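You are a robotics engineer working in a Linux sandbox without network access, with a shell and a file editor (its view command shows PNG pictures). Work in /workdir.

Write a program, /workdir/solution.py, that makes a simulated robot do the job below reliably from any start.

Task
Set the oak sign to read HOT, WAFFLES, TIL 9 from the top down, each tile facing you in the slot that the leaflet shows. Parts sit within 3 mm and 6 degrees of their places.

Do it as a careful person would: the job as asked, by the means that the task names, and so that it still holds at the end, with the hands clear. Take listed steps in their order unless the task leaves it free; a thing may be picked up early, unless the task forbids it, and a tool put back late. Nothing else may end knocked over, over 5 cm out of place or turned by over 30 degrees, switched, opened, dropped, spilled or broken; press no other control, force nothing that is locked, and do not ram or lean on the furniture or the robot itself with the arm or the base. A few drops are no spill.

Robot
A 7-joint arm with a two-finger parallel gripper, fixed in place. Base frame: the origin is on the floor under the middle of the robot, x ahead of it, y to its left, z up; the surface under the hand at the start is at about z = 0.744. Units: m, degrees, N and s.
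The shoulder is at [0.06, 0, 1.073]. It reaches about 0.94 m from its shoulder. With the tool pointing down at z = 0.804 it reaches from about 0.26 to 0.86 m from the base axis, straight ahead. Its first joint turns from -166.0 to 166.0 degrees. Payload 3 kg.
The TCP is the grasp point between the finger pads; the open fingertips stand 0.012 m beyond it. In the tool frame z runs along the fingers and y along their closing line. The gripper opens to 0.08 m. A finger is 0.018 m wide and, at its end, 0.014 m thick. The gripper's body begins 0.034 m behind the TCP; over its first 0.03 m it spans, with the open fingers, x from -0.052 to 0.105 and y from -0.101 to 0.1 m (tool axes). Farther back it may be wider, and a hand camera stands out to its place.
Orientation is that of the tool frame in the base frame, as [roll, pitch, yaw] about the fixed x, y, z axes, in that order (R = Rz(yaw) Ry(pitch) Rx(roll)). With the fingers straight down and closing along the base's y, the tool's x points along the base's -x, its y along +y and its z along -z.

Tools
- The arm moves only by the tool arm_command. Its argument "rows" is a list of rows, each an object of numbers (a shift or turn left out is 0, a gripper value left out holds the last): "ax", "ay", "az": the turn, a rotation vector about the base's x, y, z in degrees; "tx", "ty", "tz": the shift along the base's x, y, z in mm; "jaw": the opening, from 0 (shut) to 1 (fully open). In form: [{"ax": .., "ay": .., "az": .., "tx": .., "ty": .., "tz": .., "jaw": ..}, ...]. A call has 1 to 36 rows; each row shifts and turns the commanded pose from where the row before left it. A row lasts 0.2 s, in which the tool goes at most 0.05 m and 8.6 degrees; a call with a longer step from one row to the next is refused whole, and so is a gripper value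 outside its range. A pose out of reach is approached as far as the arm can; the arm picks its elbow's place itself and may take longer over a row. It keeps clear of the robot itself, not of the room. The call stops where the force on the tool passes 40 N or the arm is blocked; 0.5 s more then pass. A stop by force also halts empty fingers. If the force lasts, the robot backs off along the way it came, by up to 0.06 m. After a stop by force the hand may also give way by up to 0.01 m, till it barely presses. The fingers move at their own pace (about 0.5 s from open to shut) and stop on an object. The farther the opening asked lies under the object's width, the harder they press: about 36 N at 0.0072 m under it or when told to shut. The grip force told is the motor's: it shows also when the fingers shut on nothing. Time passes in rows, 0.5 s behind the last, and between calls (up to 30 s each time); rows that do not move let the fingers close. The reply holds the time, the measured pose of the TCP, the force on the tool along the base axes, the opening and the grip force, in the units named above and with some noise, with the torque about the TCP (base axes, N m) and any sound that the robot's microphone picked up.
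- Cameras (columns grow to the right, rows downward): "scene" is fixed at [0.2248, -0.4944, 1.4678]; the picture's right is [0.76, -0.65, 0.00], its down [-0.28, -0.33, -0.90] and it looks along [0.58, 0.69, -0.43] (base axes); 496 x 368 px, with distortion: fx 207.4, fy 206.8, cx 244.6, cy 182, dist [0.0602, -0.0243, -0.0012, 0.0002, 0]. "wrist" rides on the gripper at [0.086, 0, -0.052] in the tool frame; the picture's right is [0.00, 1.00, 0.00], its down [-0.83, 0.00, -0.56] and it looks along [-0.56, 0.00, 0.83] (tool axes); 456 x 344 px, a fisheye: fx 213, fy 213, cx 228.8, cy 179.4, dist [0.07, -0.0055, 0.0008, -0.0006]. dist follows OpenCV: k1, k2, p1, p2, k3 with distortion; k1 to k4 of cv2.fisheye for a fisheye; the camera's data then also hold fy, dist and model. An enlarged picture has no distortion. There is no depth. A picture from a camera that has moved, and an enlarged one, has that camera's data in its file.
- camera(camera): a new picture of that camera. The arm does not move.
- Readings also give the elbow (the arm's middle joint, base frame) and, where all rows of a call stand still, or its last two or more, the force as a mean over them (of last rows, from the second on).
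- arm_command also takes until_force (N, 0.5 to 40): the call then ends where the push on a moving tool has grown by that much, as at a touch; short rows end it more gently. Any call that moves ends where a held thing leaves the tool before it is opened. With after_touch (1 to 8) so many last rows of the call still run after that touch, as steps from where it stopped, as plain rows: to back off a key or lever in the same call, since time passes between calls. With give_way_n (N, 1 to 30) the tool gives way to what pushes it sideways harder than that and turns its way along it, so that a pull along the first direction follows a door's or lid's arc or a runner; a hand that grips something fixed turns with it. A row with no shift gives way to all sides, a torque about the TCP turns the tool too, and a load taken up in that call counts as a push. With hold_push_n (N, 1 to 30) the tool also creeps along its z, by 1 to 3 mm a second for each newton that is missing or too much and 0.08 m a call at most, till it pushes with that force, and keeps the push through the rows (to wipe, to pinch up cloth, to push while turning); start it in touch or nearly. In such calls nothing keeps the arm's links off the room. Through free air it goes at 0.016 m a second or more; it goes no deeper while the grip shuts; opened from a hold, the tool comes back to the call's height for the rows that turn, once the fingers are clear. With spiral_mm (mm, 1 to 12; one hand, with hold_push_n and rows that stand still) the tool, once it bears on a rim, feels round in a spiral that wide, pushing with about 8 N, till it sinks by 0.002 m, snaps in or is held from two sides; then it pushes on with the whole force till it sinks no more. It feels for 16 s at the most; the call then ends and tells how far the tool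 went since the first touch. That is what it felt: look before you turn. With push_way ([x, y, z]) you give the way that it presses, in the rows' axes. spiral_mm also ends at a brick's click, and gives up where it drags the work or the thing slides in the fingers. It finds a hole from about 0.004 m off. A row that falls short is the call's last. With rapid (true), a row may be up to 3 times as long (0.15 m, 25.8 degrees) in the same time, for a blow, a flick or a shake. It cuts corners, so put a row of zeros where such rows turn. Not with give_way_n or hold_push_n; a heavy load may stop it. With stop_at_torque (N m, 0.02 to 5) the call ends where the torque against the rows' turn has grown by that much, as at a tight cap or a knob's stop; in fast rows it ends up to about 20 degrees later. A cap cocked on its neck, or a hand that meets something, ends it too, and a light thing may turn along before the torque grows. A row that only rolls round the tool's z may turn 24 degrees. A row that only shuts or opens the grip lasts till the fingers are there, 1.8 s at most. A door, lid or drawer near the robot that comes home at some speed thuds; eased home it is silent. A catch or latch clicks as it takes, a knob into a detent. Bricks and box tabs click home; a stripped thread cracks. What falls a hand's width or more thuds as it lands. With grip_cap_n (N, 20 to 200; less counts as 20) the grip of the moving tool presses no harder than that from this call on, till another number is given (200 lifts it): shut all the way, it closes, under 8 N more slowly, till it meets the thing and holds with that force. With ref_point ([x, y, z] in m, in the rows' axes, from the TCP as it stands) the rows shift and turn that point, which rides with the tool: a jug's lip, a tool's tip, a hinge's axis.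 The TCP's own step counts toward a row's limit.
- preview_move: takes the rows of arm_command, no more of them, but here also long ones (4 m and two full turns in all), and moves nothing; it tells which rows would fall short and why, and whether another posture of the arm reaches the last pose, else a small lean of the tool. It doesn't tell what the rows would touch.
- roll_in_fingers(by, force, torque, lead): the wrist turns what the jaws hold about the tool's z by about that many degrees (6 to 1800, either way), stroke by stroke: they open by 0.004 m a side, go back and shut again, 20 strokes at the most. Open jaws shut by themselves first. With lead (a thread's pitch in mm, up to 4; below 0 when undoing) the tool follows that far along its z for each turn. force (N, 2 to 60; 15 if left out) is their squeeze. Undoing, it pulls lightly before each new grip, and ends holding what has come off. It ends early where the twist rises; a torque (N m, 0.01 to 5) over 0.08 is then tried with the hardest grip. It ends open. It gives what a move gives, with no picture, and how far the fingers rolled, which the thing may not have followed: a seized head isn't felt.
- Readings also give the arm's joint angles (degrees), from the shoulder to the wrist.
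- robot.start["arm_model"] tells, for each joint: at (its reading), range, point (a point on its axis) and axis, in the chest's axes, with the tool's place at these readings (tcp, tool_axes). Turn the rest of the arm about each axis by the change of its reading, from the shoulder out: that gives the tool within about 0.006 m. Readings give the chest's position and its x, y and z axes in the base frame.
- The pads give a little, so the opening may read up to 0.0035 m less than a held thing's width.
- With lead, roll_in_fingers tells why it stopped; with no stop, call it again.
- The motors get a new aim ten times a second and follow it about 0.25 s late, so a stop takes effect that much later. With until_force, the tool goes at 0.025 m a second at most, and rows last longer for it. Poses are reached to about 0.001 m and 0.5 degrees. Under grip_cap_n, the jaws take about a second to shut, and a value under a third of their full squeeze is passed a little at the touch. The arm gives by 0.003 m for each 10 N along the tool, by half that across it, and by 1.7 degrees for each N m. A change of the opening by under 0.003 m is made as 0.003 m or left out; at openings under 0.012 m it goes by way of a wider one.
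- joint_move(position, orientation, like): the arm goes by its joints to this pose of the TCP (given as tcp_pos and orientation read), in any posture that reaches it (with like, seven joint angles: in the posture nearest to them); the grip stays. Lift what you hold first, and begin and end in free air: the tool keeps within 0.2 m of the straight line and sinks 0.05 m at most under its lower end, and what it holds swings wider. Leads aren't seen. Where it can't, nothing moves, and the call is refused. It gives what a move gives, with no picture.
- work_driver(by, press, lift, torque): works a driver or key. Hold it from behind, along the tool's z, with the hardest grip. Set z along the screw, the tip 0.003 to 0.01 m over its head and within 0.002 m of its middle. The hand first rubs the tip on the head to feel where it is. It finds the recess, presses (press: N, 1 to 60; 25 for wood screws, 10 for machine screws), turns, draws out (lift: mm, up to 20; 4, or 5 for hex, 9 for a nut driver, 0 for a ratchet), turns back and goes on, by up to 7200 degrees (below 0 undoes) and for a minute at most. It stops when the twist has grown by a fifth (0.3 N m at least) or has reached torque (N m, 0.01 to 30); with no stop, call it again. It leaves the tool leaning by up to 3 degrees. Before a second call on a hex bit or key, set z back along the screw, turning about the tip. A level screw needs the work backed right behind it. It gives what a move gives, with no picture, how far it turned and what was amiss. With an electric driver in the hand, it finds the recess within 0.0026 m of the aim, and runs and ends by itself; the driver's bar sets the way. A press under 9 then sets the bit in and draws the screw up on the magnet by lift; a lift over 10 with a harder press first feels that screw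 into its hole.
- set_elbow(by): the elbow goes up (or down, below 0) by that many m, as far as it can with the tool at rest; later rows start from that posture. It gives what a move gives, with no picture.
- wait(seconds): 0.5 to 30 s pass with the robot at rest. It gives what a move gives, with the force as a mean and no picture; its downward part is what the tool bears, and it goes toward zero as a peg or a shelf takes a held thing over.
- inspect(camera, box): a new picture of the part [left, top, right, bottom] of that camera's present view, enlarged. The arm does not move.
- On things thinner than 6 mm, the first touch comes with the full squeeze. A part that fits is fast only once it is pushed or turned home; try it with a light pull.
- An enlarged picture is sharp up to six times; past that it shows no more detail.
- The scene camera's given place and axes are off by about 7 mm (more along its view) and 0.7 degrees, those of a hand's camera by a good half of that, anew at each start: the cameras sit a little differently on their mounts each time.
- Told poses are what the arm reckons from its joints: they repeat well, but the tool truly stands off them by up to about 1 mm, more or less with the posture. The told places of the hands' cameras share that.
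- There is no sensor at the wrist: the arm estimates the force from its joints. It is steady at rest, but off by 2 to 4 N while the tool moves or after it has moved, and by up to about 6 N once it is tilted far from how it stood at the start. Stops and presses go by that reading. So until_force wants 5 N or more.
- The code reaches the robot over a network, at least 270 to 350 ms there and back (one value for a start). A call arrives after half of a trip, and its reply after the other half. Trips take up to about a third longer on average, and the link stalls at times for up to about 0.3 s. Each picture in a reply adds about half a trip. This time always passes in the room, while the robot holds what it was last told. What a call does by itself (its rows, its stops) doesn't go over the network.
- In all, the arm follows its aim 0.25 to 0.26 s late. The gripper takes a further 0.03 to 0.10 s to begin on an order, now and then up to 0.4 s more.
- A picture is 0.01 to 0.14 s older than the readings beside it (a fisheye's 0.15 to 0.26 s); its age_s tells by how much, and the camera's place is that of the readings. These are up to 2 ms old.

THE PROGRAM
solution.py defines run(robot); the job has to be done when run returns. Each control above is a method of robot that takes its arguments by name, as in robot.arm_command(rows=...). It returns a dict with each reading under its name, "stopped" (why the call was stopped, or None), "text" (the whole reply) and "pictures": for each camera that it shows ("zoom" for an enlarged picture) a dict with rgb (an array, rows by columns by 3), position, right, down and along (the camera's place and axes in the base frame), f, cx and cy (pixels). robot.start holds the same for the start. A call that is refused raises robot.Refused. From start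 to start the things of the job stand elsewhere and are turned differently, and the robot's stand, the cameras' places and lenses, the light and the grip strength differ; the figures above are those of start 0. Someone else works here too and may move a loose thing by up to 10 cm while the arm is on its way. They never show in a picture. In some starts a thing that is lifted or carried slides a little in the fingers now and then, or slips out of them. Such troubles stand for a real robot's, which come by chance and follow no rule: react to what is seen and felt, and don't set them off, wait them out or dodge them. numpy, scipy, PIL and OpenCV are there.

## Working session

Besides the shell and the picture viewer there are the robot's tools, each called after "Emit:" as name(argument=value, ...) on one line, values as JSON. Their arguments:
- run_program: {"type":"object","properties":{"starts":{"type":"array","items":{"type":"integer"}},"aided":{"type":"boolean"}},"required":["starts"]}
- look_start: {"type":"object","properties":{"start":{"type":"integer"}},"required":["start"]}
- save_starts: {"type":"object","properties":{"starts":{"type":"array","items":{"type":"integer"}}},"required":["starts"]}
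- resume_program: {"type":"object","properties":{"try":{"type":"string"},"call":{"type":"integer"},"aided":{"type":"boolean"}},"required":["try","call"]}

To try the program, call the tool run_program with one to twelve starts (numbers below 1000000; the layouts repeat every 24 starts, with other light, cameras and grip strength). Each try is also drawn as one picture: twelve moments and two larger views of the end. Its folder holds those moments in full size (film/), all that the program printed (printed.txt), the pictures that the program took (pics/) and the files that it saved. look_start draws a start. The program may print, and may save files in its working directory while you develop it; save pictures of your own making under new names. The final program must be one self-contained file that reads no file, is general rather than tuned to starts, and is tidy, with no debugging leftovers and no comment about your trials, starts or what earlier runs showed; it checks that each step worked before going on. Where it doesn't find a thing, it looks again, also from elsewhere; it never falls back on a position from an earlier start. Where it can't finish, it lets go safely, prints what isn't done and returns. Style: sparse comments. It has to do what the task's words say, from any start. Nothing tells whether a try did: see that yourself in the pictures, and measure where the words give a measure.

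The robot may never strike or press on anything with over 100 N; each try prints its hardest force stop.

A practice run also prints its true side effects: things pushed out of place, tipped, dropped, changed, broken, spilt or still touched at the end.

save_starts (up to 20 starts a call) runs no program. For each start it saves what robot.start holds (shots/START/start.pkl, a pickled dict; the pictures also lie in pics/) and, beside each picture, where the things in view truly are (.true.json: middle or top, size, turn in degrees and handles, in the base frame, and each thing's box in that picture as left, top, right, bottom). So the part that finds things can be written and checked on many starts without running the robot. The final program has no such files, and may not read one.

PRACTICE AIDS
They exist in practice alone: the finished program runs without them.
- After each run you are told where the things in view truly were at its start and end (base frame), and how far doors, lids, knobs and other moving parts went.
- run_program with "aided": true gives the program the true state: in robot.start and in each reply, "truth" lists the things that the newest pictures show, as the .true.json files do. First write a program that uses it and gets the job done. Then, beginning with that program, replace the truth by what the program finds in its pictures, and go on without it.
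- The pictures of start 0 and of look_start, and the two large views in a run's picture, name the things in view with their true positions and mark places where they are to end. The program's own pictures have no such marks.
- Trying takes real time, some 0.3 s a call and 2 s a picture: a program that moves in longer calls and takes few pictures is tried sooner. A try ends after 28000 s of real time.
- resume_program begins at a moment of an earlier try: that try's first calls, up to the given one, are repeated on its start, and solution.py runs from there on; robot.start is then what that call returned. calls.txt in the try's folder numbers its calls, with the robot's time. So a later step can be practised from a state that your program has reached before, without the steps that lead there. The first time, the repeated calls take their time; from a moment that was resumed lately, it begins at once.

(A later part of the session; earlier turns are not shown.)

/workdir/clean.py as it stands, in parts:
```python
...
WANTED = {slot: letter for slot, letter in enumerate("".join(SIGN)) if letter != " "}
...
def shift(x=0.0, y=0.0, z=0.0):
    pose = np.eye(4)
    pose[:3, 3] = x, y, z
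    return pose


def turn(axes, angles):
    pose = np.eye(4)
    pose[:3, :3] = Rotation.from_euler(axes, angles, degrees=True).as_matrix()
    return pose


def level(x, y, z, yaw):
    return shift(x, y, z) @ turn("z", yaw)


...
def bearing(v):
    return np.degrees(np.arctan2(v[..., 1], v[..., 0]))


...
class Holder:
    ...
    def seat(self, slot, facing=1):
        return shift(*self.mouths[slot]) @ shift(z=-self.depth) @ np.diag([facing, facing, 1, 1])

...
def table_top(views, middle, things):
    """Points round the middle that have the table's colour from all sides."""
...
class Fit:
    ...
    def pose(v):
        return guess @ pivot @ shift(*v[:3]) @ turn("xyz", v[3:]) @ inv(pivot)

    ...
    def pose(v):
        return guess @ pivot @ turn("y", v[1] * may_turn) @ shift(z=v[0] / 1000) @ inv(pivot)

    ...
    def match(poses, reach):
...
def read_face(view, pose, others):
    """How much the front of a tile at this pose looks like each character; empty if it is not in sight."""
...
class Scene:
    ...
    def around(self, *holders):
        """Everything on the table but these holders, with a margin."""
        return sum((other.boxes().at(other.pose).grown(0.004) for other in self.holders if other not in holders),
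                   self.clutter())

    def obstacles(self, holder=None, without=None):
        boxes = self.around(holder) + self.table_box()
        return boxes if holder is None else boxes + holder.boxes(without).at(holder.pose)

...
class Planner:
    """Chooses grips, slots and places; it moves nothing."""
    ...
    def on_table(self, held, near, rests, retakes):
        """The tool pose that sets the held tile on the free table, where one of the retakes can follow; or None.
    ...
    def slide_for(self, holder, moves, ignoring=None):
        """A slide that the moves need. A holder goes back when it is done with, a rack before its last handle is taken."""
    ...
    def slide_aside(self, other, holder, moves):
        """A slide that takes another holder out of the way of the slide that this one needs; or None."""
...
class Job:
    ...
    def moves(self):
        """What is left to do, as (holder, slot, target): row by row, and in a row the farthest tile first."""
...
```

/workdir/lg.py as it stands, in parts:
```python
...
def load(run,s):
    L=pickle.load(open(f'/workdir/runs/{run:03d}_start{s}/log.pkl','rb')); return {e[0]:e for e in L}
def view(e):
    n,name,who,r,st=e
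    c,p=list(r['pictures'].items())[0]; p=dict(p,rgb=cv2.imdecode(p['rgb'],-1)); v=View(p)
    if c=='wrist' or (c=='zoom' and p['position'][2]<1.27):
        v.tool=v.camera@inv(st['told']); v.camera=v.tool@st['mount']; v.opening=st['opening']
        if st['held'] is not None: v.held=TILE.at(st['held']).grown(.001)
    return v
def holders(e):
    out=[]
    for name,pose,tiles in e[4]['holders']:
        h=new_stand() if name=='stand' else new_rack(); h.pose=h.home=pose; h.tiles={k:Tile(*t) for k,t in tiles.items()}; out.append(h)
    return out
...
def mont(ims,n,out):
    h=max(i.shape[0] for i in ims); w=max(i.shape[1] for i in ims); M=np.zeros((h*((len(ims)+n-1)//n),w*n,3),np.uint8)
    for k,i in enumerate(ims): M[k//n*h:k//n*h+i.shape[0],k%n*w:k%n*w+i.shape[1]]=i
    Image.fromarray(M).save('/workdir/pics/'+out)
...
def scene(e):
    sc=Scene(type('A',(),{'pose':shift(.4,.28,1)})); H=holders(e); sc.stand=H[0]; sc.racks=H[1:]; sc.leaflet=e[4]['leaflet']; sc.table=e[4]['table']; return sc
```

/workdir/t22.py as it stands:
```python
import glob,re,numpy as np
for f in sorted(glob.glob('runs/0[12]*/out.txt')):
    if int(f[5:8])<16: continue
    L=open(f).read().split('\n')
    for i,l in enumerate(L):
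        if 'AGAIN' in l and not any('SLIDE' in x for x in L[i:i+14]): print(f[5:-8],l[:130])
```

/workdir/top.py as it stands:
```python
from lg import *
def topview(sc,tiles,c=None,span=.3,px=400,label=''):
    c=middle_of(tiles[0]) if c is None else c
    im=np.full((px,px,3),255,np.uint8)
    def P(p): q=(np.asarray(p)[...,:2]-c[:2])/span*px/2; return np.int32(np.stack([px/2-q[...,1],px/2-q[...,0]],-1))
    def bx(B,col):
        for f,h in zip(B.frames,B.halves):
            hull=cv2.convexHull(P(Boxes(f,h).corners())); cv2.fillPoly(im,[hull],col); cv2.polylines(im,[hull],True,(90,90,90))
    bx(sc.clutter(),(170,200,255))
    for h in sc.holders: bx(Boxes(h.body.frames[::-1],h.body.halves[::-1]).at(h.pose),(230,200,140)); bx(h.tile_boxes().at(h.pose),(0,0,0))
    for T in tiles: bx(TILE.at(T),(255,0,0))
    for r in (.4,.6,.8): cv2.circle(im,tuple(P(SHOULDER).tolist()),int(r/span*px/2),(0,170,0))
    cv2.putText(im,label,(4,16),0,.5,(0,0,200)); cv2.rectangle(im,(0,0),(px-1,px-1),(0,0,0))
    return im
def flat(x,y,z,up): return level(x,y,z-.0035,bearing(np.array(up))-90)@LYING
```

Emit:
run_program(starts=[79,1020,1022,1024,1025,1026,1027,1028,1029,1030,1031,1032], aided=true)

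```text
start 79: the program ran to its end; ended at 386 s after 184 calls; force stops 0; side effects: none; picture: runs/025_start79/film.png
truly, at the start (base frame, m): oak sign stand middle [0.751, 0.008, 0.801], turned -93.0 degrees; letter a tile middle [1.043, -0.011, 0.785], turned -172.0 degrees; letter e tile middle [0.987, -0.019, 0.785], turned -172.0 degrees; letter f tile middle [0.932, -0.026, 0.785], turned -172.0 degrees; letter f tile middle [1.033, 0.059, 0.785], turned -172.0 degrees; letter h tile middle [0.978, 0.051, 0.785], turned -172.0 degrees; letter i tile middle [0.922, 0.043, 0.785], turned -172.0 degrees; letter l tile middle [1.023, 0.128, 0.785], turned -172.0 degrees; letter l tile middle [0.968, 0.12, 0.785], turned -172.0 degrees; letter o tile middle [0.501, 0.072, 0.785], turned -160.0 degrees; letter s tile middle [0.395, 0.034, 0.785], turned -160.0 degrees; letter t tile middle [0.477, 0.138, 0.785], turned -160.0 degrees; letter t tile middle [0.424, 0.119, 0.785], turned -160.0 degrees; letter w tile middle [0.372, 0.1, 0.785], turned -160.0 degrees; number nine tile middle [0.401, 0.185, 0.785], turned -160.0 degrees; waffle sign leaflet middle [0.443, -0.308, 0.882], turned 176.0 degrees
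truly, at the end (base frame, m): oak sign stand middle [0.751, 0.008, 0.801], turned -93.0 degrees; letter a tile middle [1.032, -0.115, 0.785], turned 170.0 degrees; letter e tile middle [0.977, -0.105, 0.785], turned 170.0 degrees; letter f tile middle [0.502, 0.072, 0.785], turned 19.0 degrees; letter f tile middle [1.044, -0.046, 0.785], turned 170.0 degrees; letter h tile middle [0.989, -0.036, 0.785], turned 170.0 degrees; letter i tile middle [0.741, 0.053, 0.829], turned 87.0 degrees; letter l tile middle [1.057, 0.023, 0.785], turned 170.0 degrees; letter l tile middle [1.002, 0.033, 0.785], turned 170.0 degrees; letter o tile middle [0.789, 0.006, 0.871], turned -94.0 degrees; letter s tile middle [0.731, -0.123, 0.829], turned -93.0 degrees; letter t tile middle [0.786, -0.039, 0.871], turned -94.0 degrees; letter t tile middle [0.694, 0.099, 0.787], turned -93.0 degrees; letter w tile middle [0.746, 0.141, 0.829], turned -93.0 degrees; number nine tile middle [0.684, -0.076, 0.787], turned -93.0 degrees; letter m tile middle [0.744, 0.096, 0.829], turned 86.0 degrees
The H or its slot is out of reach.
The E or its slot is out of reach.
The L or its slot is out of reach.
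The F or its slot is out of reach.
The L or its slot is out of reach.
The I or its slot is out of reach.
Not done: H in row 1, slot 3.
Not done: F in row 2, slot 4.
Not done: L in row 2, slot 5.
Not done: E in row 2, slot 6.
Not done: I in row 3, slot 3.
Not done: L in row 3, slot 4.

start 1020: the program ran to its end; ended at 1036 s after 469 calls; force stops 1, the hardest at 40 N; side effects: none; picture: runs/025_start1020/film.png
truly, at the start (base frame, m): oak sign stand middle [0.604, 0.521, 0.802], turned 138.0 degrees; letter a tile middle [0.783, 0.144, 0.785], turned 161.0 degrees; letter e tile middle [0.73, 0.161, 0.785], turned 161.0 degrees; letter f tile middle [0.676, 0.179, 0.785], turned 161.0 degrees; letter f tile middle [0.805, 0.21, 0.785], turned 161.0 degrees; letter h tile middle [0.752, 0.228, 0.785], turned 161.0 degrees; letter i tile middle [0.699, 0.246, 0.785], turned 161.0 degrees; letter l tile middle [0.827, 0.276, 0.785], turned 161.0 degrees; letter l tile middle [0.774, 0.294, 0.785], turned 161.0 degrees; letter o tile middle [0.399, 0.648, 0.785], turned 164.0 degrees; letter s tile middle [0.291, 0.679, 0.785], turned 164.0 degrees; letter t tile middle [0.418, 0.715, 0.785], turned 164.0 degrees; letter t tile middle [0.364, 0.731, 0.785], turned 164.0 degrees; letter w tile middle [0.31, 0.746, 0.785], turned 164.0 degrees; number nine tile middle [0.384, 0.798, 0.785], turned 164.0 degrees; waffle sign leaflet middle [0.241, 0.486, 0.882], turned 152.0 degrees
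truly, at the end (base frame, m): oak sign stand middle [0.602, 0.517, 0.802], turned 141.0 degrees; letter a tile middle [0.677, 0.47, 0.829], turned 141.0 degrees; letter e tile middle [0.541, 0.582, 0.829], turned 141.0 degrees; letter f tile middle [0.609, 0.526, 0.829], turned 141.0 degrees; letter f tile middle [0.643, 0.498, 0.829], turned 141.0 degrees; letter h tile middle [0.612, 0.46, 0.871], turned 141.0 degrees; letter i tile middle [0.675, 0.538, 0.787], turned 141.0 degrees; letter l tile middle [0.576, 0.554, 0.829], turned 141.0 degrees; letter l tile middle [0.641, 0.565, 0.787], turned 141.0 degrees; letter o tile middle [0.578, 0.487, 0.871], turned 141.0 degrees; letter s tile middle [0.507, 0.61, 0.829], turned 141.0 degrees; letter t tile middle [0.544, 0.515, 0.871], turned 141.0 degrees; letter t tile middle [0.71, 0.509, 0.787], turned 141.0 degrees; letter w tile middle [0.711, 0.443, 0.829], turned 140.0 degrees; number nine tile middle [0.573, 0.621, 0.787], turned 141.0 degrees; number six tile middle [0.437, 0.78, 0.785], turned 163.0 degrees
Trying again: a tile slipped out of the fingers.
Trying again: a tile slipped out of the fingers.

start 1022: the program ran to its end; ended at 608 s after 291 calls; force stops 0; side effects: none; picture: runs/025_start1022/film.png
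truly, at the start (base frame, m): oak sign stand middle [0.811, -0.038, 0.793], turned 54.0 degrees; letter a tile middle [0.649, -0.416, 0.776], turned 81.0 degrees; letter e tile middle [0.657, -0.361, 0.776], turned 81.0 degrees; letter f tile middle [0.666, -0.306, 0.776], turned 81.0 degrees; letter f tile middle [0.718, -0.427, 0.776], turned 81.0 degrees; letter h tile middle [0.726, -0.372, 0.776], turned 81.0 degrees; letter i tile middle [0.735, -0.317, 0.776], turned 81.0 degrees; letter l tile middle [0.787, -0.438, 0.776], turned 81.0 degrees; letter l tile middle [0.796, -0.383, 0.776], turned 81.0 degrees; letter o tile middle [0.688, 0.226, 0.776], turned 124.0 degrees; letter s tile middle [0.626, 0.319, 0.776], turned 124.0 degrees; letter t tile middle [0.747, 0.264, 0.776], turned 124.0 degrees; letter t tile middle [0.716, 0.311, 0.776], turned 124.0 degrees; letter w tile middle [0.685, 0.358, 0.776], turned 124.0 degrees; number nine tile middle [0.774, 0.35, 0.776], turned 124.0 degrees; waffle sign leaflet middle [0.405, 0.197, 0.873], turned 85.0 degrees
truly, at the end (base frame, m): oak sign stand middle [0.809, -0.04, 0.793], turned 56.0 degrees; letter a tile middle [0.77, -0.119, 0.82], turned 56.0 degrees; letter e tile middle [0.868, 0.027, 0.82], turned 56.0 degrees; letter f tile middle [0.819, -0.046, 0.82], turned 56.0 degrees; letter f tile middle [0.795, -0.083, 0.82], turned 56.0 degrees; letter h tile middle [0.753, -0.055, 0.862], turned 56.0 degrees; letter i tile middle [0.836, -0.111, 0.778], turned 56.0 degrees; letter l tile middle [0.843, -0.01, 0.82], turned 56.0 degrees; letter l tile middle [0.861, -0.075, 0.778], turned 56.0 degrees; letter o tile middle [0.778, -0.019, 0.862], turned 56.0 degrees; letter s tile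 middle [0.893, 0.063, 0.82], turned 56.0 degrees; letter t tile middle [0.802, 0.018, 0.862], turned 56.0 degrees; letter t tile middle [0.811, -0.147, 0.778], turned 56.0 degrees; letter w tile middle [0.745, -0.156, 0.82], turned 56.0 degrees; number nine tile middle [0.91, -0.002, 0.778], turned 56.0 degrees; letter m tile middle [0.804, -0.33, 0.776], turned 78.0 degrees

start 1024: the program ran to its end; ended at 689 s after 334 calls; force stops 0; side effects: none; picture: runs/025_start1024/film.png
truly, at the start (base frame, m): oak sign stand middle [0.586, 0.588, 0.797], turned 46.0 degrees; letter a tile middle [0.679, 0.252, 0.78], turned 104.0 degrees; letter e tile middle [0.665, 0.307, 0.78], turned 104.0 degrees; letter f tile middle [0.652, 0.361, 0.78], turned 104.0 degrees; letter f tile middle [0.747, 0.269, 0.78], turned 104.0 degrees; letter h tile middle [0.733, 0.324, 0.78], turned 104.0 degrees; letter i tile middle [0.72, 0.378, 0.78], turned 104.0 degrees; letter l tile middle [0.815, 0.286, 0.78], turned 104.0 degrees; letter l tile middle [0.801, 0.34, 0.78], turned 104.0 degrees; letter o tile middle [0.328, 0.645, 0.78], turned 130.0 degrees; letter s tile middle [0.257, 0.731, 0.78], turned 130.0 degrees; letter t tile middle [0.382, 0.69, 0.78], turned 130.0 degrees; letter t tile middle [0.346, 0.733, 0.78], turned 130.0 degrees; letter w tile middle [0.311, 0.776, 0.78], turned 130.0 degrees; number nine tile middle [0.4, 0.778, 0.78], turned 130.0 degrees; waffle sign leaflet middle [0.216, 0.453, 0.877], turned 144.0 degrees
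truly, at the end (base frame, m): oak sign stand middle [0.589, 0.558, 0.797], turned 36.0 degrees; letter a tile middle [0.525, 0.496, 0.824], turned 36.0 degrees; letter e tile middle [0.667, 0.6, 0.824], turned 36.0 degrees; letter f tile middle [0.596, 0.548, 0.824], turned 36.0 degrees; letter f tile middle [0.561, 0.522, 0.824], turned 36.0 degrees; letter h tile middle [0.531, 0.562, 0.866], turned 36.0 degrees; letter i tile middle [0.591, 0.482, 0.782], turned 36.0 degrees; letter l tile middle [0.626, 0.508, 0.782], turned 36.0 degrees; letter l tile middle [0.631, 0.574, 0.824], turned 36.0 degrees; letter o tile middle [0.566, 0.588, 0.866], turned 36.0 degrees; letter s tile middle [0.702, 0.626, 0.824], turned 36.0 degrees; letter t tile middle [0.555, 0.455, 0.782], turned 36.0 degrees; letter t tile middle [0.601, 0.614, 0.866], turned 36.0 degrees; letter w tile middle [0.49, 0.47, 0.824], turned 36.0 degrees; number nine tile middle [0.697, 0.56, 0.782], turned 36.0 degrees; tile holder middle [0.731, 0.323, 0.754], turned 101.0 degrees

start 1025: the program ran to its end; ended at 1275 s after 558 calls; force stops 0; side effects: none; picture: runs/025_start1025/film.png
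truly, at the start (base frame, m): oak sign stand middle [0.673, 0.375, 0.8], turned 52.0 degrees; letter a tile middle [0.812, 0.085, 0.783], turned 156.0 degrees; letter e tile middle [0.761, 0.107, 0.783], turned 156.0 degrees; letter f tile middle [0.71, 0.13, 0.783], turned 156.0 degrees; letter f tile middle [0.841, 0.149, 0.783], turned 156.0 degrees; letter h tile middle [0.79, 0.171, 0.783], turned 156.0 degrees; letter i tile middle [0.739, 0.194, 0.783], turned 156.0 degrees; letter l tile middle [0.869, 0.213, 0.783], turned 156.0 degrees; letter l tile middle [0.818, 0.235, 0.783], turned 156.0 degrees; letter o tile middle [0.508, 0.539, 0.783], turned 136.0 degrees; letter s tile middle [0.427, 0.617, 0.783], turned 136.0 degrees; letter t tile middle [0.557, 0.59, 0.783], turned 136.0 degrees; letter t tile middle [0.516, 0.629, 0.783], turned 136.0 degrees; letter w tile middle [0.476, 0.667, 0.783], turned 136.0 degrees; number nine tile middle [0.564, 0.679, 0.783], turned 136.0 degrees; waffle sign leaflet middle [0.199, 0.412, 0.88], turned 133.0 degrees
truly, at the end (base frame, m): oak sign stand middle [0.71, 0.452, 0.8], turned 46.0 degrees; letter a tile middle [0.658, 0.38, 0.827], turned 46.0 degrees; letter e tile middle [0.779, 0.507, 0.827], turned 46.0 degrees; letter f tile middle [0.719, 0.444, 0.827], turned 46.0 degrees; letter f tile middle [0.688, 0.412, 0.827], turned 47.0 degrees; letter h tile middle [0.651, 0.446, 0.869], turned 46.0 degrees; letter i tile middle [0.724, 0.377, 0.785], turned 46.0 degrees; letter l tile middle [0.748, 0.475, 0.827], turned 46.0 degrees; letter l tile middle [0.754, 0.409, 0.785], turned 46.0 degrees; letter o tile middle [0.682, 0.478, 0.869], turned 46.0 degrees; letter s tile middle [0.81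, 0.539, 0.827], turned 46.0 degrees; letter t tile middle [0.694, 0.345, 0.785], turned 46.0 degrees; letter t tile middle [0.712, 0.51, 0.869], turned 46.0 degrees; letter w tile middle [0.627, 0.349, 0.827], turned 46.0 degrees; number nine tile middle [0.815, 0.473, 0.785], turned 46.0 degrees; letter m tile middle [0.767, 0.259, 0.783], turned 156.0 degrees
Trying again: a tile slipped out of the fingers.
Trying again: a tile slipped out of the fingers.
Trying again: a tile slipped out of the fingers.

start 1026: the program ran to its end; ended at 678 s after 335 calls; force stops 0; side effects: none; picture: runs/025_start1026/film.png
truly, at the start (base frame, m): oak sign stand middle [0.706, 0.46, 0.792], turned 21.0 degrees; letter a tile middle [0.849, 0.087, 0.775], turned 167.0 degrees; letter e tile middle [0.794, 0.099, 0.775], turned 167.0 degrees; letter f tile middle [0.739, 0.111, 0.775], turned 167.0 degrees; letter f tile middle [0.864, 0.155, 0.775], turned 167.0 degrees; letter h tile middle [0.809, 0.167, 0.775], turned 167.0 degrees; letter i tile middle [0.755, 0.18, 0.775], turned 167.0 degrees; letter l tile middle [0.879, 0.223, 0.775], turned 167.0 degrees; letter l tile middle [0.825, 0.236, 0.775], turned 167.0 degrees; letter o tile middle [0.439, 0.565, 0.775], turned 114.0 degrees; letter s tile middle [0.393, 0.667, 0.775], turned 114.0 degrees; letter t tile middle [0.503, 0.594, 0.775], turned 114.0 degrees; letter t tile middle [0.48, 0.645, 0.775], turned 114.0 degrees; letter w tile middle [0.457, 0.696, 0.775], turned 114.0 degrees; number nine tile middle [0.544, 0.674, 0.775], turned 114.0 degrees; waffle sign leaflet middle [0.311, 0.366, 0.873], turned 147.0 degrees
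truly, at the end (base frame, m): oak sign stand middle [0.707, 0.429, 0.792], turned 8.0 degrees; letter a tile middle [0.622, 0.405, 0.819], turned 8.0 degrees; letter e tile middle [0.796, 0.429, 0.819], turned 8.0 degrees; letter f tile middle [0.709, 0.416, 0.819], turned 8.0 degrees; letter f tile middle [0.665, 0.411, 0.819], turned 8.0 degrees; letter h tile middle [0.658, 0.46, 0.861], turned 8.0 degrees; letter i tile middle [0.673, 0.361, 0.777], turned 8.0 degrees; letter l tile middle [0.752, 0.422, 0.819], turned 8.0 degrees; letter l tile middle [0.716, 0.367, 0.777], turned 8.0 degrees; letter o tile middle [0.702, 0.466, 0.861], turned 8.0 degrees; letter s tile middle [0.839, 0.435, 0.819], turned 8.0 degrees; letter t tile middle [0.629, 0.355, 0.777], turned 8.0 degrees; letter t tile middle [0.745, 0.472, 0.861], turned 8.0 degrees; letter w tile middle [0.579, 0.398, 0.819], turned 9.0 degrees; number nine tile middle [0.803, 0.379, 0.777], turned 8.0 degrees; letter m tile middle [0.772, 0.249, 0.775], turned 167.0 degrees

start 1027: the program ran to its end; ended at 586 s after 288 calls; force stops 0; side effects: none; picture: runs/025_start1027/film.png
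truly, at the start (base frame, m): oak sign stand middle [0.609, 0.453, 0.783], turned -124.0 degrees; letter a tile middle [0.743, 0.183, 0.767], turned 116.0 degrees; letter e tile middle [0.719, 0.234, 0.767], turned 116.0 degrees; letter f tile middle [0.695, 0.284, 0.767], turned 116.0 degrees; letter f tile middle [0.806, 0.214, 0.767], turned 116.0 degrees; letter h tile middle [0.782, 0.264, 0.767], turned 116.0 degrees; letter i tile middle [0.758, 0.315, 0.767], turned 116.0 degrees; letter l tile middle [0.869, 0.244, 0.767], turned 116.0 degrees; letter l tile middle [0.845, 0.294, 0.767], turned 116.0 degrees; letter o tile middle [0.371, 0.595, 0.767], turned 151.0 degrees; letter s tile middle [0.273, 0.65, 0.767], turned 151.0 degrees; letter t tile middle [0.405, 0.656, 0.767], turned 151.0 degrees; letter t tile middle [0.356, 0.683, 0.767], turned 151.0 degrees; letter w tile middle [0.308, 0.711, 0.767], turned 151.0 degrees; number nine tile middle [0.391, 0.744, 0.767], turned 151.0 degrees; waffle sign leaflet middle [0.164, 0.419, 0.864], turned 130.0 degrees
truly, at the end (base frame, m): oak sign stand middle [0.609, 0.453, 0.783], turned -124.0 degrees; letter a tile middle [0.648, 0.532, 0.811], turned -124.0 degrees; letter e tile middle [0.549, 0.387, 0.811], turned -124.0 degrees; letter f tile middle [0.599, 0.46, 0.811], turned -124.0 degrees; letter f tile middle [0.623, 0.496, 0.811], turned -124.0 degrees; letter h tile middle [0.665, 0.468, 0.853], turned -124.0 degrees; letter i tile middle [0.582, 0.524, 0.769], turned -124.0 degrees; letter l tile middle [0.574, 0.424, 0.811], turned -124.0 degrees; letter l tile middle [0.557, 0.488, 0.769], turned -124.0 degrees; letter o tile middle [0.64, 0.431, 0.853], turned -124.0 degrees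; letter s tile middle [0.524, 0.35, 0.811], turned -124.0 degrees; letter t tile middle [0.607, 0.56, 0.769], turned -124.0 degrees; letter t tile middle [0.615, 0.395, 0.853], turned -124.0 degrees; letter w tile middle [0.673, 0.569, 0.811], turned -124.0 degrees; number nine tile middle [0.508, 0.415, 0.769], turned -124.0 degrees; waffle sign leaflet middle [0.164, 0.419, 0.864], turned 130.0 degrees

start 1028: the program ran to its end; ended at 705 s after 325 calls; force stops 0; side effects: none; picture: runs/025_start1028/film.png
truly, at the start (base frame, m): oak sign stand middle [0.621, 0.441, 0.784], turned -7.0 degrees; letter a tile middle [0.761, 0.032, 0.768], turned 140.0 degrees; letter e tile middle [0.718, 0.068, 0.768], turned 140.0 degrees; letter f tile middle [0.675, 0.104, 0.768], turned 140.0 degrees; letter f tile middle [0.806, 0.085, 0.768], turned 140.0 degrees; letter h tile middle [0.763, 0.121, 0.768], turned 140.0 degrees; letter i tile middle [0.72, 0.157, 0.768], turned 140.0 degrees; letter l tile middle [0.851, 0.139, 0.768], turned 140.0 degrees; letter l tile middle [0.808, 0.175, 0.768], turned 140.0 degrees; letter o tile middle [0.366, 0.567, 0.768], turned 133.0 degrees; letter s tile middle [0.29, 0.649, 0.768], turned 133.0 degrees; letter t tile middle [0.417, 0.614, 0.768], turned 133.0 degrees; letter t tile middle [0.379, 0.655, 0.768], turned 133.0 degrees; letter w tile middle [0.341, 0.697, 0.768], turned 133.0 degrees; number nine tile middle [0.431, 0.703, 0.768], turned 133.0 degrees; waffle sign leaflet middle [0.272, 0.334, 0.865], turned 142.0 degrees
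truly, at the end (base frame, m): oak sign stand middle [0.621, 0.441, 0.784], turned -7.0 degrees; letter a tile middle [0.532, 0.44, 0.812], turned -7.0 degrees; letter e tile middle [0.707, 0.417, 0.812], turned -7.0 degrees; letter f tile middle [0.619, 0.428, 0.812], turned -7.0 degrees; letter f tile middle [0.576, 0.435, 0.812], turned -7.0 degrees; letter h tile middle [0.583, 0.484, 0.854], turned -8.0 degrees; letter i tile middle [0.569, 0.385, 0.77], turned -7.0 degrees; letter l tile middle [0.663, 0.423, 0.812], turned -7.0 degrees; letter l tile middle [0.613, 0.379, 0.77], turned -8.0 degrees; letter o tile middle [0.626, 0.478, 0.854], turned -8.0 degrees; letter s tile middle [0.751, 0.411, 0.812], turned -7.0 degrees; letter t tile middle [0.526, 0.39, 0.77], turned -7.0 degrees; letter t tile middle [0.669, 0.473, 0.854], turned -8.0 degrees; letter w tile middle [0.489, 0.446, 0.812], turned -7.0 degrees; number nine tile middle [0.701, 0.367, 0.77], turned -7.0 degrees; number six tile middle [0.469, 0.661, 0.768], turned 132.0 degrees
Trying again: a tile slipped out of the fingers.

start 1029: the program ran to its end; ended at 498 s after 255 calls; force stops 0; side effects: none; picture: runs/025_start1029/film.png
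truly, at the start (base frame, m): oak sign stand middle [0.224, 0.63, 0.788], turned -114.0 degrees; letter a tile middle [0.045, 0.853, 0.772], turned -57.0 degrees; letter e tile middle [0.075, 0.806, 0.772], turned -57.0 degrees; letter f tile middle [0.106, 0.759, 0.772], turned -57.0 degrees; letter f tile middle [-0.014, 0.815, 0.772], turned -57.0 degrees; letter h tile middle [0.016, 0.768, 0.772], turned -57.0 degrees; letter i tile middle [0.047, 0.721, 0.772], turned -57.0 degrees; letter l tile middle [-0.073, 0.777, 0.772], turned -57.0 degrees; letter l tile middle [-0.042, 0.73, 0.772], turned -57.0 degrees; letter o tile middle [0.427, 0.523, 0.772], turned -24.0 degrees; letter s tile middle [0.53, 0.477, 0.772], turned -24.0 degrees; letter t tile middle [0.399, 0.459, 0.772], turned -24.0 degrees; letter t tile middle [0.45, 0.436, 0.772], turned -24.0 degrees; letter w tile middle [0.501, 0.414, 0.772], turned -24.0 degrees; number nine tile middle [0.422, 0.372, 0.772], turned -24.0 degrees; letter m tile middle [-0.012, 0.683, 0.772], turned -57.0 degrees
truly, at the end (base frame, m): oak sign stand middle [0.224, 0.63, 0.788], turned -114.0 degrees; letter a tile middle [0.249, 0.715, 0.816], turned -114.0 degrees; letter e tile middle [0.178, 0.554, 0.816], turned -114.0 degrees; letter f tile middle [0.213, 0.635, 0.816], turned -114.0 degrees; letter f tile middle [0.231, 0.674, 0.816], turned -114.0 degrees; letter h tile middle [0.277, 0.655, 0.858], turned -114.0 degrees; letter i tile middle [0.185, 0.695, 0.774], turned -114.0 degrees; letter l tile middle [0.195, 0.594, 0.816], turned -113.0 degrees; letter l tile middle [0.167, 0.654, 0.774], turned -114.0 degrees; letter o tile middle [0.259, 0.615, 0.858], turned -114.0 degrees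; letter s tile middle [0.16, 0.513, 0.816], turned -114.0 degrees; letter t tile middle [0.203, 0.735, 0.774], turned -114.0 degrees; letter t tile middle [0.241, 0.574, 0.858], turned -114.0 degrees; letter w tile middle [0.267, 0.755, 0.816], turned -114.0 degrees; number nine tile middle [0.132, 0.574, 0.774], turned -113.0 degrees; letter m tile middle [-0.014, 0.685, 0.772], turned -57.0 degrees

start 1030: the program ran to its end; ended at 1051 s after 449 calls; force stops 0; side effects: none; picture: runs/025_start1030/film.png
truly, at the start (base frame, m): oak sign stand middle [0.801, -0.136, 0.792], turned -15.0 degrees; letter a tile middle [0.461, -0.478, 0.776], turned 49.0 degrees; letter e tile middle [0.498, -0.436, 0.776], turned 49.0 degrees; letter f tile middle [0.535, -0.394, 0.776], turned 49.0 degrees; letter f tile middle [0.514, -0.524, 0.776], turned 49.0 degrees; letter h tile middle [0.551, -0.482, 0.776], turned 49.0 degrees; letter i tile middle [0.588, -0.44, 0.776], turned 49.0 degrees; letter l tile middle [0.566, -0.571, 0.776], turned 49.0 degrees; letter l tile middle [0.603, -0.529, 0.776], turned 49.0 degrees; letter o tile middle [0.704, 0.042, 0.776], turned 101.0 degrees; letter s tile middle [0.683, 0.152, 0.776], turned 101.0 degrees; letter t tile middle [0.772, 0.055, 0.776], turned 101.0 degrees; letter t tile middle [0.762, 0.11, 0.776], turned 101.0 degrees; letter w tile middle [0.752, 0.165, 0.776], turned 101.0 degrees; number nine tile middle [0.831, 0.123, 0.776], turned 101.0 degrees; waffle sign leaflet middle [0.435, 0.062, 0.873], turned 73.0 degrees
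truly, at the end (base frame, m): oak sign stand middle [0.79, -0.133, 0.792], turned -15.0 degrees; letter a tile middle [0.703, -0.122, 0.82], turned -15.0 degrees; letter e tile middle [0.872, -0.167, 0.82], turned -15.0 degrees; letter f tile middle [0.787, -0.144, 0.82], turned -15.0 degrees; letter f tile middle [0.745, -0.133, 0.82], turned -15.0 degrees; letter h tile middle [0.757, -0.085, 0.862], turned -15.0 degrees; letter i tile middle [0.732, -0.182, 0.778], turned -15.0 degrees; letter l tile middle [0.829, -0.156, 0.82], turned -15.0 degrees; letter l tile middle [0.774, -0.193, 0.778], turned -15.0 degrees; letter o tile middle [0.8, -0.097, 0.862], turned -15.0 degrees; letter s tile middle [0.914, -0.178, 0.82], turned -15.0 degrees; letter t tile middle [0.842, -0.108, 0.862], turned -15.0 degrees; letter t tile middle [0.689, -0.17, 0.778], turned -15.0 degrees; letter w tile middle [0.66, -0.11, 0.82], turned -15.0 degrees; number nine tile middle [0.859, -0.216, 0.778], turned -15.0 degrees; number six tile middle [0.841, 0.068, 0.776], turned 101.0 degrees
Trying again: a tile slipped out of the fingers.
Trying again: a tile slipped out of the fingers.

start 1031: the program ran to its end; ended at 612 s after 287 calls; force stops 0; side effects: none; picture: runs/025_start1031/film.png
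truly, at the start (base frame, m): oak sign stand middle [0.817, -0.024, 0.802], turned 5.0 degrees; letter a tile middle [0.572, -0.319, 0.785], turned 87.0 degrees; letter e tile middle [0.575, -0.263, 0.785], turned 87.0 degrees; letter f tile middle [0.578, -0.207, 0.785], turned 87.0 degrees; letter f tile middle [0.642, -0.323, 0.785], turned 87.0 degrees; letter h tile middle [0.645, -0.267, 0.785], turned 87.0 degrees; letter i tile middle [0.648, -0.211, 0.785], turned 87.0 degrees; letter l tile middle [0.712, -0.327, 0.785], turned 87.0 degrees; letter l tile middle [0.715, -0.271, 0.785], turned 87.0 degrees; letter o tile middle [0.58, 0.139, 0.785], turned 79.0 degrees; letter s tile middle [0.602, 0.249, 0.785], turned 79.0 degrees; letter t tile middle [0.649, 0.125, 0.785], turned 79.0 degrees; letter t tile middle [0.66, 0.18, 0.785], turned 79.0 degrees; letter w tile middle [0.671, 0.235, 0.785], turned 79.0 degrees; number nine tile middle [0.728, 0.166, 0.785], turned 79.0 degrees; waffle sign leaflet middle [0.393, 0.229, 0.883], turned 89.0 degrees
truly, at the end (base frame, m): oak sign stand middle [0.803, -0.026, 0.802], turned 4.0 degrees; letter a tile middle [0.716, -0.045, 0.829], turned 4.0 degrees; letter e tile middle [0.891, -0.031, 0.829], turned 4.0 degrees; letter f tile middle [0.803, -0.038, 0.829], turned 5.0 degrees; letter f tile middle [0.76, -0.042, 0.829], turned 4.0 degrees; letter h tile middle [0.756, 0.008, 0.871], turned 4.0 degrees; letter i tile middle [0.764, -0.092, 0.787], turned 4.0 degrees; letter l tile middle [0.847, -0.035, 0.829], turned 4.0 degrees; letter l tile middle [0.808, -0.089, 0.787], turned 4.0 degrees; letter o tile middle [0.8, 0.011, 0.871], turned 4.0 degrees; letter s tile middle [0.935,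 -0.028, 0.829], turned 4.0 degrees; letter t tile middle [0.72, -0.095, 0.787], turned 4.0 degrees; letter t tile middle [0.843, 0.014, 0.871], turned 4.0 degrees; letter w tile middle [0.672, -0.049, 0.829], turned 4.0 degrees; number nine tile middle [0.895, -0.082, 0.787], turned 4.0 degrees; letter m tile middle [0.718, -0.216, 0.785], turned 87.0 degrees

start 1032: the program ran to its end; ended at 571 s after 275 calls; force stops 0; side effects: none; picture: runs/025_start1032/film.png
truly, at the start (base frame, m): oak sign stand middle [0.747, 0.021, 0.784], turned -27.0 degrees; letter a tile middle [0.765, -0.311, 0.767], turned 105.0 degrees; letter e tile middle [0.75, -0.257, 0.767], turned 105.0 degrees; letter f tile middle [0.736, -0.203, 0.767], turned 105.0 degrees; letter f tile middle [0.832, -0.294, 0.767], turned 105.0 degrees; letter h tile middle [0.818, -0.239, 0.767], turned 105.0 degrees; letter i tile middle [0.804, -0.185, 0.767], turned 105.0 degrees; letter l tile middle [0.9, -0.276, 0.767], turned 105.0 degrees; letter l tile middle [0.886, -0.222, 0.767], turned 105.0 degrees; letter o tile middle [0.585, 0.258, 0.767], turned 84.0 degrees; letter s tile middle [0.596, 0.369, 0.767], turned 84.0 degrees; letter t tile middle [0.655, 0.251, 0.767], turned 84.0 degrees; letter t tile middle [0.66, 0.307, 0.767], turned 84.0 degrees; letter w tile middle [0.666, 0.362, 0.767], turned 84.0 degrees; number nine tile middle [0.73, 0.3, 0.767], turned 84.0 degrees; waffle sign leaflet middle [0.387, 0.153, 0.865], turned 96.0 degrees
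truly, at the end (base frame, m): oak sign stand middle [0.747, 0.021, 0.784], turned -27.0 degrees; letter a tile middle [0.663, 0.05, 0.811], turned -27.0 degrees; letter e tile middle [0.82, -0.03, 0.811], turned -27.0 degrees; letter f tile middle [0.741, 0.01, 0.811], turned -27.0 degrees; letter f tile middle [0.702, 0.03, 0.811], turned -27.0 degrees; letter h tile middle [0.725, 0.075, 0.853], turned -27.0 degrees; letter i tile middle [0.679, -0.014, 0.769], turned -27.0 degrees; letter l tile middle [0.78, -0.01, 0.811], turned -27.0 degrees; letter l tile middle [0.719, -0.034, 0.769], turned -27.0 degrees; letter o tile middle [0.764, 0.055, 0.853], turned -27.0 degrees; letter s tile middle [0.859, -0.049, 0.811], turned -27.0 degrees; letter t tile middle [0.64, 0.005, 0.769], turned -27.0 degrees; letter t tile middle [0.804, 0.035, 0.853], turned -27.0 degrees; letter w tile middle [0.624, 0.07, 0.811], turned -27.0 degrees; number nine tile middle [0.797, -0.074, 0.769], turned -27.0 degrees; waffle sign leaflet middle [0.387, 0.153, 0.865], turned 96.0 degrees
```

```bash
cd /workdir && echo == 79; grep -E "SLIDE|TROUBLE|LOOSE|STOP|LAID|\] pick|\] insert|read_tiles" runs/025_start79/out.txt | cut -c1-170; for s in 1020 1025 1030; do echo == $s; grep -E "SLIDE|TROUBLE|LAID|passed its" runs/025_start$s/out.txt | cut -c1-150; done; python t22.py | grep 025_
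```

```text
== 79
[32] read_tiles 0M-0.96 1L-0.96 2L-0.87 3I-0.98 4H-0.97 5F-0.95 6F-0.96 7E-0.97 8A-0.94 0.4s
[34] read_tiles 19-0.92 26-0.87 3W-0.96 4T-0.95 5T-0.91 6S-0.94 7P-0.93 8O-0.92 0.3s
[44] read_tiles 0M-0.96 1L-0.96 2L-0.87 3I-0.98 4H-0.97 5F-0.95 6F-0.96 7E-0.97 8A-0.94 0.0s
[44] slide SLIDE rack grip [-62.  -70.   55.4] goal (992.2,-38.3,749.0,-13.1) got (989.2,-35.8,748.8,169.3) 0.6s
[50] pick O rack 8 side 1 tilt 0 tip [  0. -20.] 0.1s
[59] insert stand 3 1 -> True  0.3s
[65] pick T rack 5 side 1 tilt 0 tip [  0. -20.] 0.1s
[74] insert stand 4 1 -> True  0.4s
[80] pick A rack 8 side 1 tilt 30 tip [ -6. -11.] 0.2s
[89] insert stand 8 1 -> True  0.3s
[95] pick F rack 5 side 1 tilt 23 tip [ -6. -11.] 0.1s
[104] insert stand 9 1 -> True  0.4s
[110] pick F rack 2 side -1 tilt -23 tip [  0. -20.] 0.1s
[115]    mv insert<put_away<step 6 t=259.8 err [0.6 0.1 1.8] [-0.2  0.  -0. ] F [1.8, -0.3, 0.6] w 0.007 J [ 12  23  -2 129  -4  50  -6] STOP stopped in row 6: the force 
[119] insert rack 8 1 -> True  0.4s
[125] pick S rack 6 side 1 tilt 8 tip [  0. -20.] 0.1s
[134] insert stand 13 1 -> True  0.3s
[140] pick W rack 3 side 1 tilt 8 tip [  0. -20.] 0.1s
[149] insert stand 7 1 -> True  0.3s
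[155] pick 9 rack 1 side 1 tilt 0 tip [  0. -11.] 0.1s
[164] insert stand 19 1 -> True  0.3s
[170] pick T rack 4 side 1 tilt 0 tip [  0. -11.] 0.1s
[179] insert stand 15 1 -> True  0.4s
== 1020
[39] slide SLIDE stand grip [-125.   50.  100.] goal (567.6,497.2,748.9,111.1) got (559.6,490.0,748.4,112.7) 1.0s
[110] slide SLIDE rack grip [56. 70. 57.] goal (318.8,700.7,748.9,143.3) got (318.7,704.5,748.9,146.2) 0.6s
[120] slide SLIDE rack grip [56. 70. 57.] goal (303.7,704.5,748.9,143.3) got (303.9,704.0,748.9,142.4) 0.6s
[158] TROUBLE in insert a tile slipped out of the fingers
[183] put_down LAID [507.7 202.2 753.6] normal [  0.  -0. -10.] up [ 6.4 -7.7  0. ] polar [24.5  0.5  0.9 15.2 -4.1 14.6] 0.2s
[196] TROUBLE in put_down a tile slipped out of the fingers
[219] put_down LAID [459.7 225.3 779.7] normal [-6.4  7.7 -0. ] up [-0.1  0.  10. ] polar [  27.9    0.5    0.9 -257.9   73.3   15.6] 0.3s
[314] slide SLIDE stand grip [-128.1   50.    99.6] goal (560.0,538.5,748.9,156.1) got (587.9,553.8,748.5,145.7) 1.2s
[324] slide SLIDE stand grip [-125.   50.  100.] goal (563.9,505.8,748.5,111.1) got (549.1,497.7,748.8,116.6) 1.1s
[334] slide SLIDE stand grip [-128.1   50.    99.6] goal (573.1,473.7,748.8,129.1) got (575.4,476.7,748.6,128.2) 1.2s
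[344] slide SLIDE stand grip [-125.   50.  100.] goal (563.4,512.7,748.6,147.1) got (575.9,518.5,748.4,143.1) 1.1s
[356] slide SLIDE stand grip [-125.   50.  100.] goal (575.9,482.5,748.4,120.1) got (558.5,476.3,748.8,125.9) 2.5s
[397] slide SLIDE rack grip [ 0.  0. 57.] goal (363.4,729.1,748.5,164.3) got (363.0,730.3,748.5,163.2) 0.5s
[449]    mv slide<arrange<<genexpr> 21 t=994.6 err [-67.2 -54.6  -4.6] [  0.1   0.2 -11.2] F [-2.5, -0.8, -0.9] w 0.05 J [ 16  34  18 106 -15  42 -85]
[453] slide SLIDE stand grip [-125.   50.  100.] goal (603.6,521.2,748.9,138.1) got (562.8,477.9,748.9,127.4) 1.2s
[463] slide SLIDE stand grip [-125.   50.  100.] goal (603.6,521.2,748.9,138.1) got (601.7,517.5,748.8,140.7) 1.4s
== 1025
[31] slide SLIDE stand grip [-66.  50. 100.] goal (613.0,351.9,747.5,51.4) got (707.2,452.5,747.8,46.5) 1.1s
[41] slide SLIDE stand grip [-125.   50.  100.] goal (623.2,380.5,747.8,46.5) got (625.0,386.6,747.3,46.6) 0.9s
[53] slide SLIDE rack grip [ 0. 70. 57.] goal (455.6,569.4,747.6,136.3) got (456.0,568.1,747.3,136.0) 0.7s
[82] slide SLIDE rack grip [ 0.  0. 57.] goal (729.2,141.6,747.5,155.7) got (729.6,140.7,747.4,154.8) 0.7s
[155] TROUBLE in insert a tile slipped out of the fingers
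[238] put_down LAID [481.5 126.5 770.1] normal [-8.5 -3.1  4.3] up [ 3.4 -9.4  0. ] polar [16.7  0.4  0.9  3.4 -0.7 10. ] 0.5s
[254] put_down LAID [485.5 124.9 778. ] normal [ 3.4 -9.4  0. ] up [-0.1 -0.  10. ] polar [  14.7    0.4    0.9 -264.5   62.8    5.8] 0.4s
[269] TROUBLE in put_down a tile slipped out of the fingers
[285] put_down LAID [485.6 125.2 777.1] normal [-3.4  9.4 -0. ] up [ 0.  0. 10.] polar [  14.8    0.4    0.9 -264.9   62.6    5.6] 0.4s
[364] TROUBLE in insert a tile slipped out of the fingers
[387] put_down LAID [484.4 152.7 754. ] normal [-0. -0. 10.] up [ 3.5 -9.4 -0. ] polar [ 19.1   0.5   0.9 -88.9   0.1  -0.1] 0.2s
[403] put_down LAID [634.8  -0.5 777.3] normal [ 6.5 -7.6 -0. ] up [-0. -0. 10.] polar [  -1.     0.6    0.9 -228.9   47.4   41.3] 0.4s
[530] slide SLIDE rack grip [ 0. 70. 57.] goal (517.7,628.6,747.4,136.3) got (517.8,628.7,747.1,135.8) 0.5s
[541] slide SLIDE rack grip [ 56. -70.  57.] goal (788.8,171.6,746.9,155.7) got (784.7,171.4,747.4,152.4) 0.4s
[552] slide SLIDE stand grip [-125.   50.  100.] goal (707.2,452.5,747.8,46.5) got (709.9,452.8,747.7,46.0) 1.3s
== 1030
[40] slide SLIDE stand grip [-125.   50.  100.] goal (730.0,-99.6,741.9,-15.1) got (737.1,-102.6,741.3,-15.3) 1.0s
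[48] TROUBLE in insert a tile slipped out of the fingers
[116] TROUBLE in pick a tile slipped out of the fingers
[444] slide SLIDE stand grip [-125.   50.  100.] goal (802.0,-135.6,741.9,-15.1) got (790.8,-133.1,741.0,-14.9) 1.1s
```

```bash
cd /workdir && cat > t23.py <<'E'
from lg import *
import re
R=[]
for f in sorted(glob.glob('runs/02[345]*/out.txt')):
    run,s=int(f[5:8]),int(f.split('start')[1].split('/')[0]); L=load(run,s)
    for l in open(f):
        m=re.match(r'\[(\d+)\] insert stand (\d+) 1 -> True  ',l)
        if m and int(m[2]) in WANTED:
            n,k=int(m[1]),int(m[2]); e=L[n]
            if not e[3]['pictures'] or e[1]!='inspect': print('no view',run,s,n,k); continue
            sc=scene(L[n+1]); r=read_face(view(e),sc.stand.pose@sc.stand.seat(k),sc.obstacles(sc.stand,k))
            if not r: print('unseen',run,s,n,k); continue
            R.append((r[WANTED[k]],r[WANTED[k]]-max(v for c,v in r.items() if c!=WANTED[k]),run,s,n,k,WANTED[k]))
print(len(R)); [print(np.round(x[:2],2),x[2:]) for x in sorted(R)[:10]]; print(); [print(np.round(x[:2],2),x[2:]) for x in sorted(R,key=lambda x:x[1])[:10]]
E
python t23.py; cat > t18.py <<'E'
from top import *
L=load(25,79)
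for n in (35,45):
    sc=scene(L[n]); 
    for h,g in zip(sc.holders,holders(L[35])): h.home=g.pose
    if n==45: sc.racks[0].pose=sc.racks[0].pose@turn('z',180)
    V=[view(e) for e in L.values() if e[1]=='camera' and 'survey' in e[2]]
    for v in V: v.camera=v.tool@L[n][4]['mount']
    sc.on_table=np.r_[sc.on_table,table_top(V,sc.stand.pose[:3,3],sc.around())]
    J=Job.__new__(Job); J.scene=sc; J.stand=sc.stand; J.given_up=set(); pl=J.plan=Planner(sc); mv=J.moves(); r=sc.racks[0]
    p=lambda s:None if s is None else (s[2][:2,3]*1e3,bearing(s[2][:3,0]))
    print(p(pl.slide_for(r,mv)),p(pl.slide_for(r,mv,sc.stand)),p(pl.slide_aside(sc.stand,r,mv)))
im=topview(sc,[level(*q,0)@shift(z=-.03) for q in sc.on_table[::7]],c=sc.stand.pose[:3,3],span=.6,px=600); mont([im],1,'a.png')
E
python t18.py
```

```text
496
[ 0.04 -0.06] (25, 79, 89, 8, 'A')
[ 0.04 -0.04] (25, 79, 104, 9, 'F')
[0.88 0.23] (24, 1016, 51, 2, 'H')
[0.89 0.23] (24, 1023, 62, 2, 'H')
[0.9  0.34] (24, 1016, 82, 3, 'O')
[0.9  0.26] (25, 1030, 248, 11, 'L')
[0.9  0.12] (25, 1030, 340, 12, 'E')
[0.91 0.22] (25, 1030, 395, 17, 'L')
[0.91 0.31] (25, 1030, 321, 8, 'A')
[0.91 0.15] (25, 1028, 156, 13, 'S')

[ 0.04 -0.06] (25, 79, 89, 8, 'A')
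[ 0.04 -0.04] (25, 79, 104, 9, 'F')
[0.94 0.05] (23, 1011, 199, 10, 'F')
[0.93 0.05] (23, 1011, 137, 9, 'F')
[0.95 0.05] (25, 1024, 198, 10, 'F')
[0.93 0.05] (25, 1024, 183, 9, 'F')
[0.95 0.05] (23, 1010, 259, 10, 'F')
[0.95 0.05] (23, 1000, 197, 10, 'F')
[0.95 0.05] (23, 1001, 155, 9, 'F')
[0.95 0.05] (25, 1026, 151, 9, 'F')
(array([992.19, -38.34]), np.float64(-13.19891862085451)) (array([827.19,  21.66]), np.float64(-13.19891862085451)) (array([645.76,  53.69]), np.float64(-102.57599124124295))
None (array([839.2 ,   9.23]), np.float64(-13.19891862085451)) (array([645.76,  53.69]), np.float64(-93.57599124124295))
```

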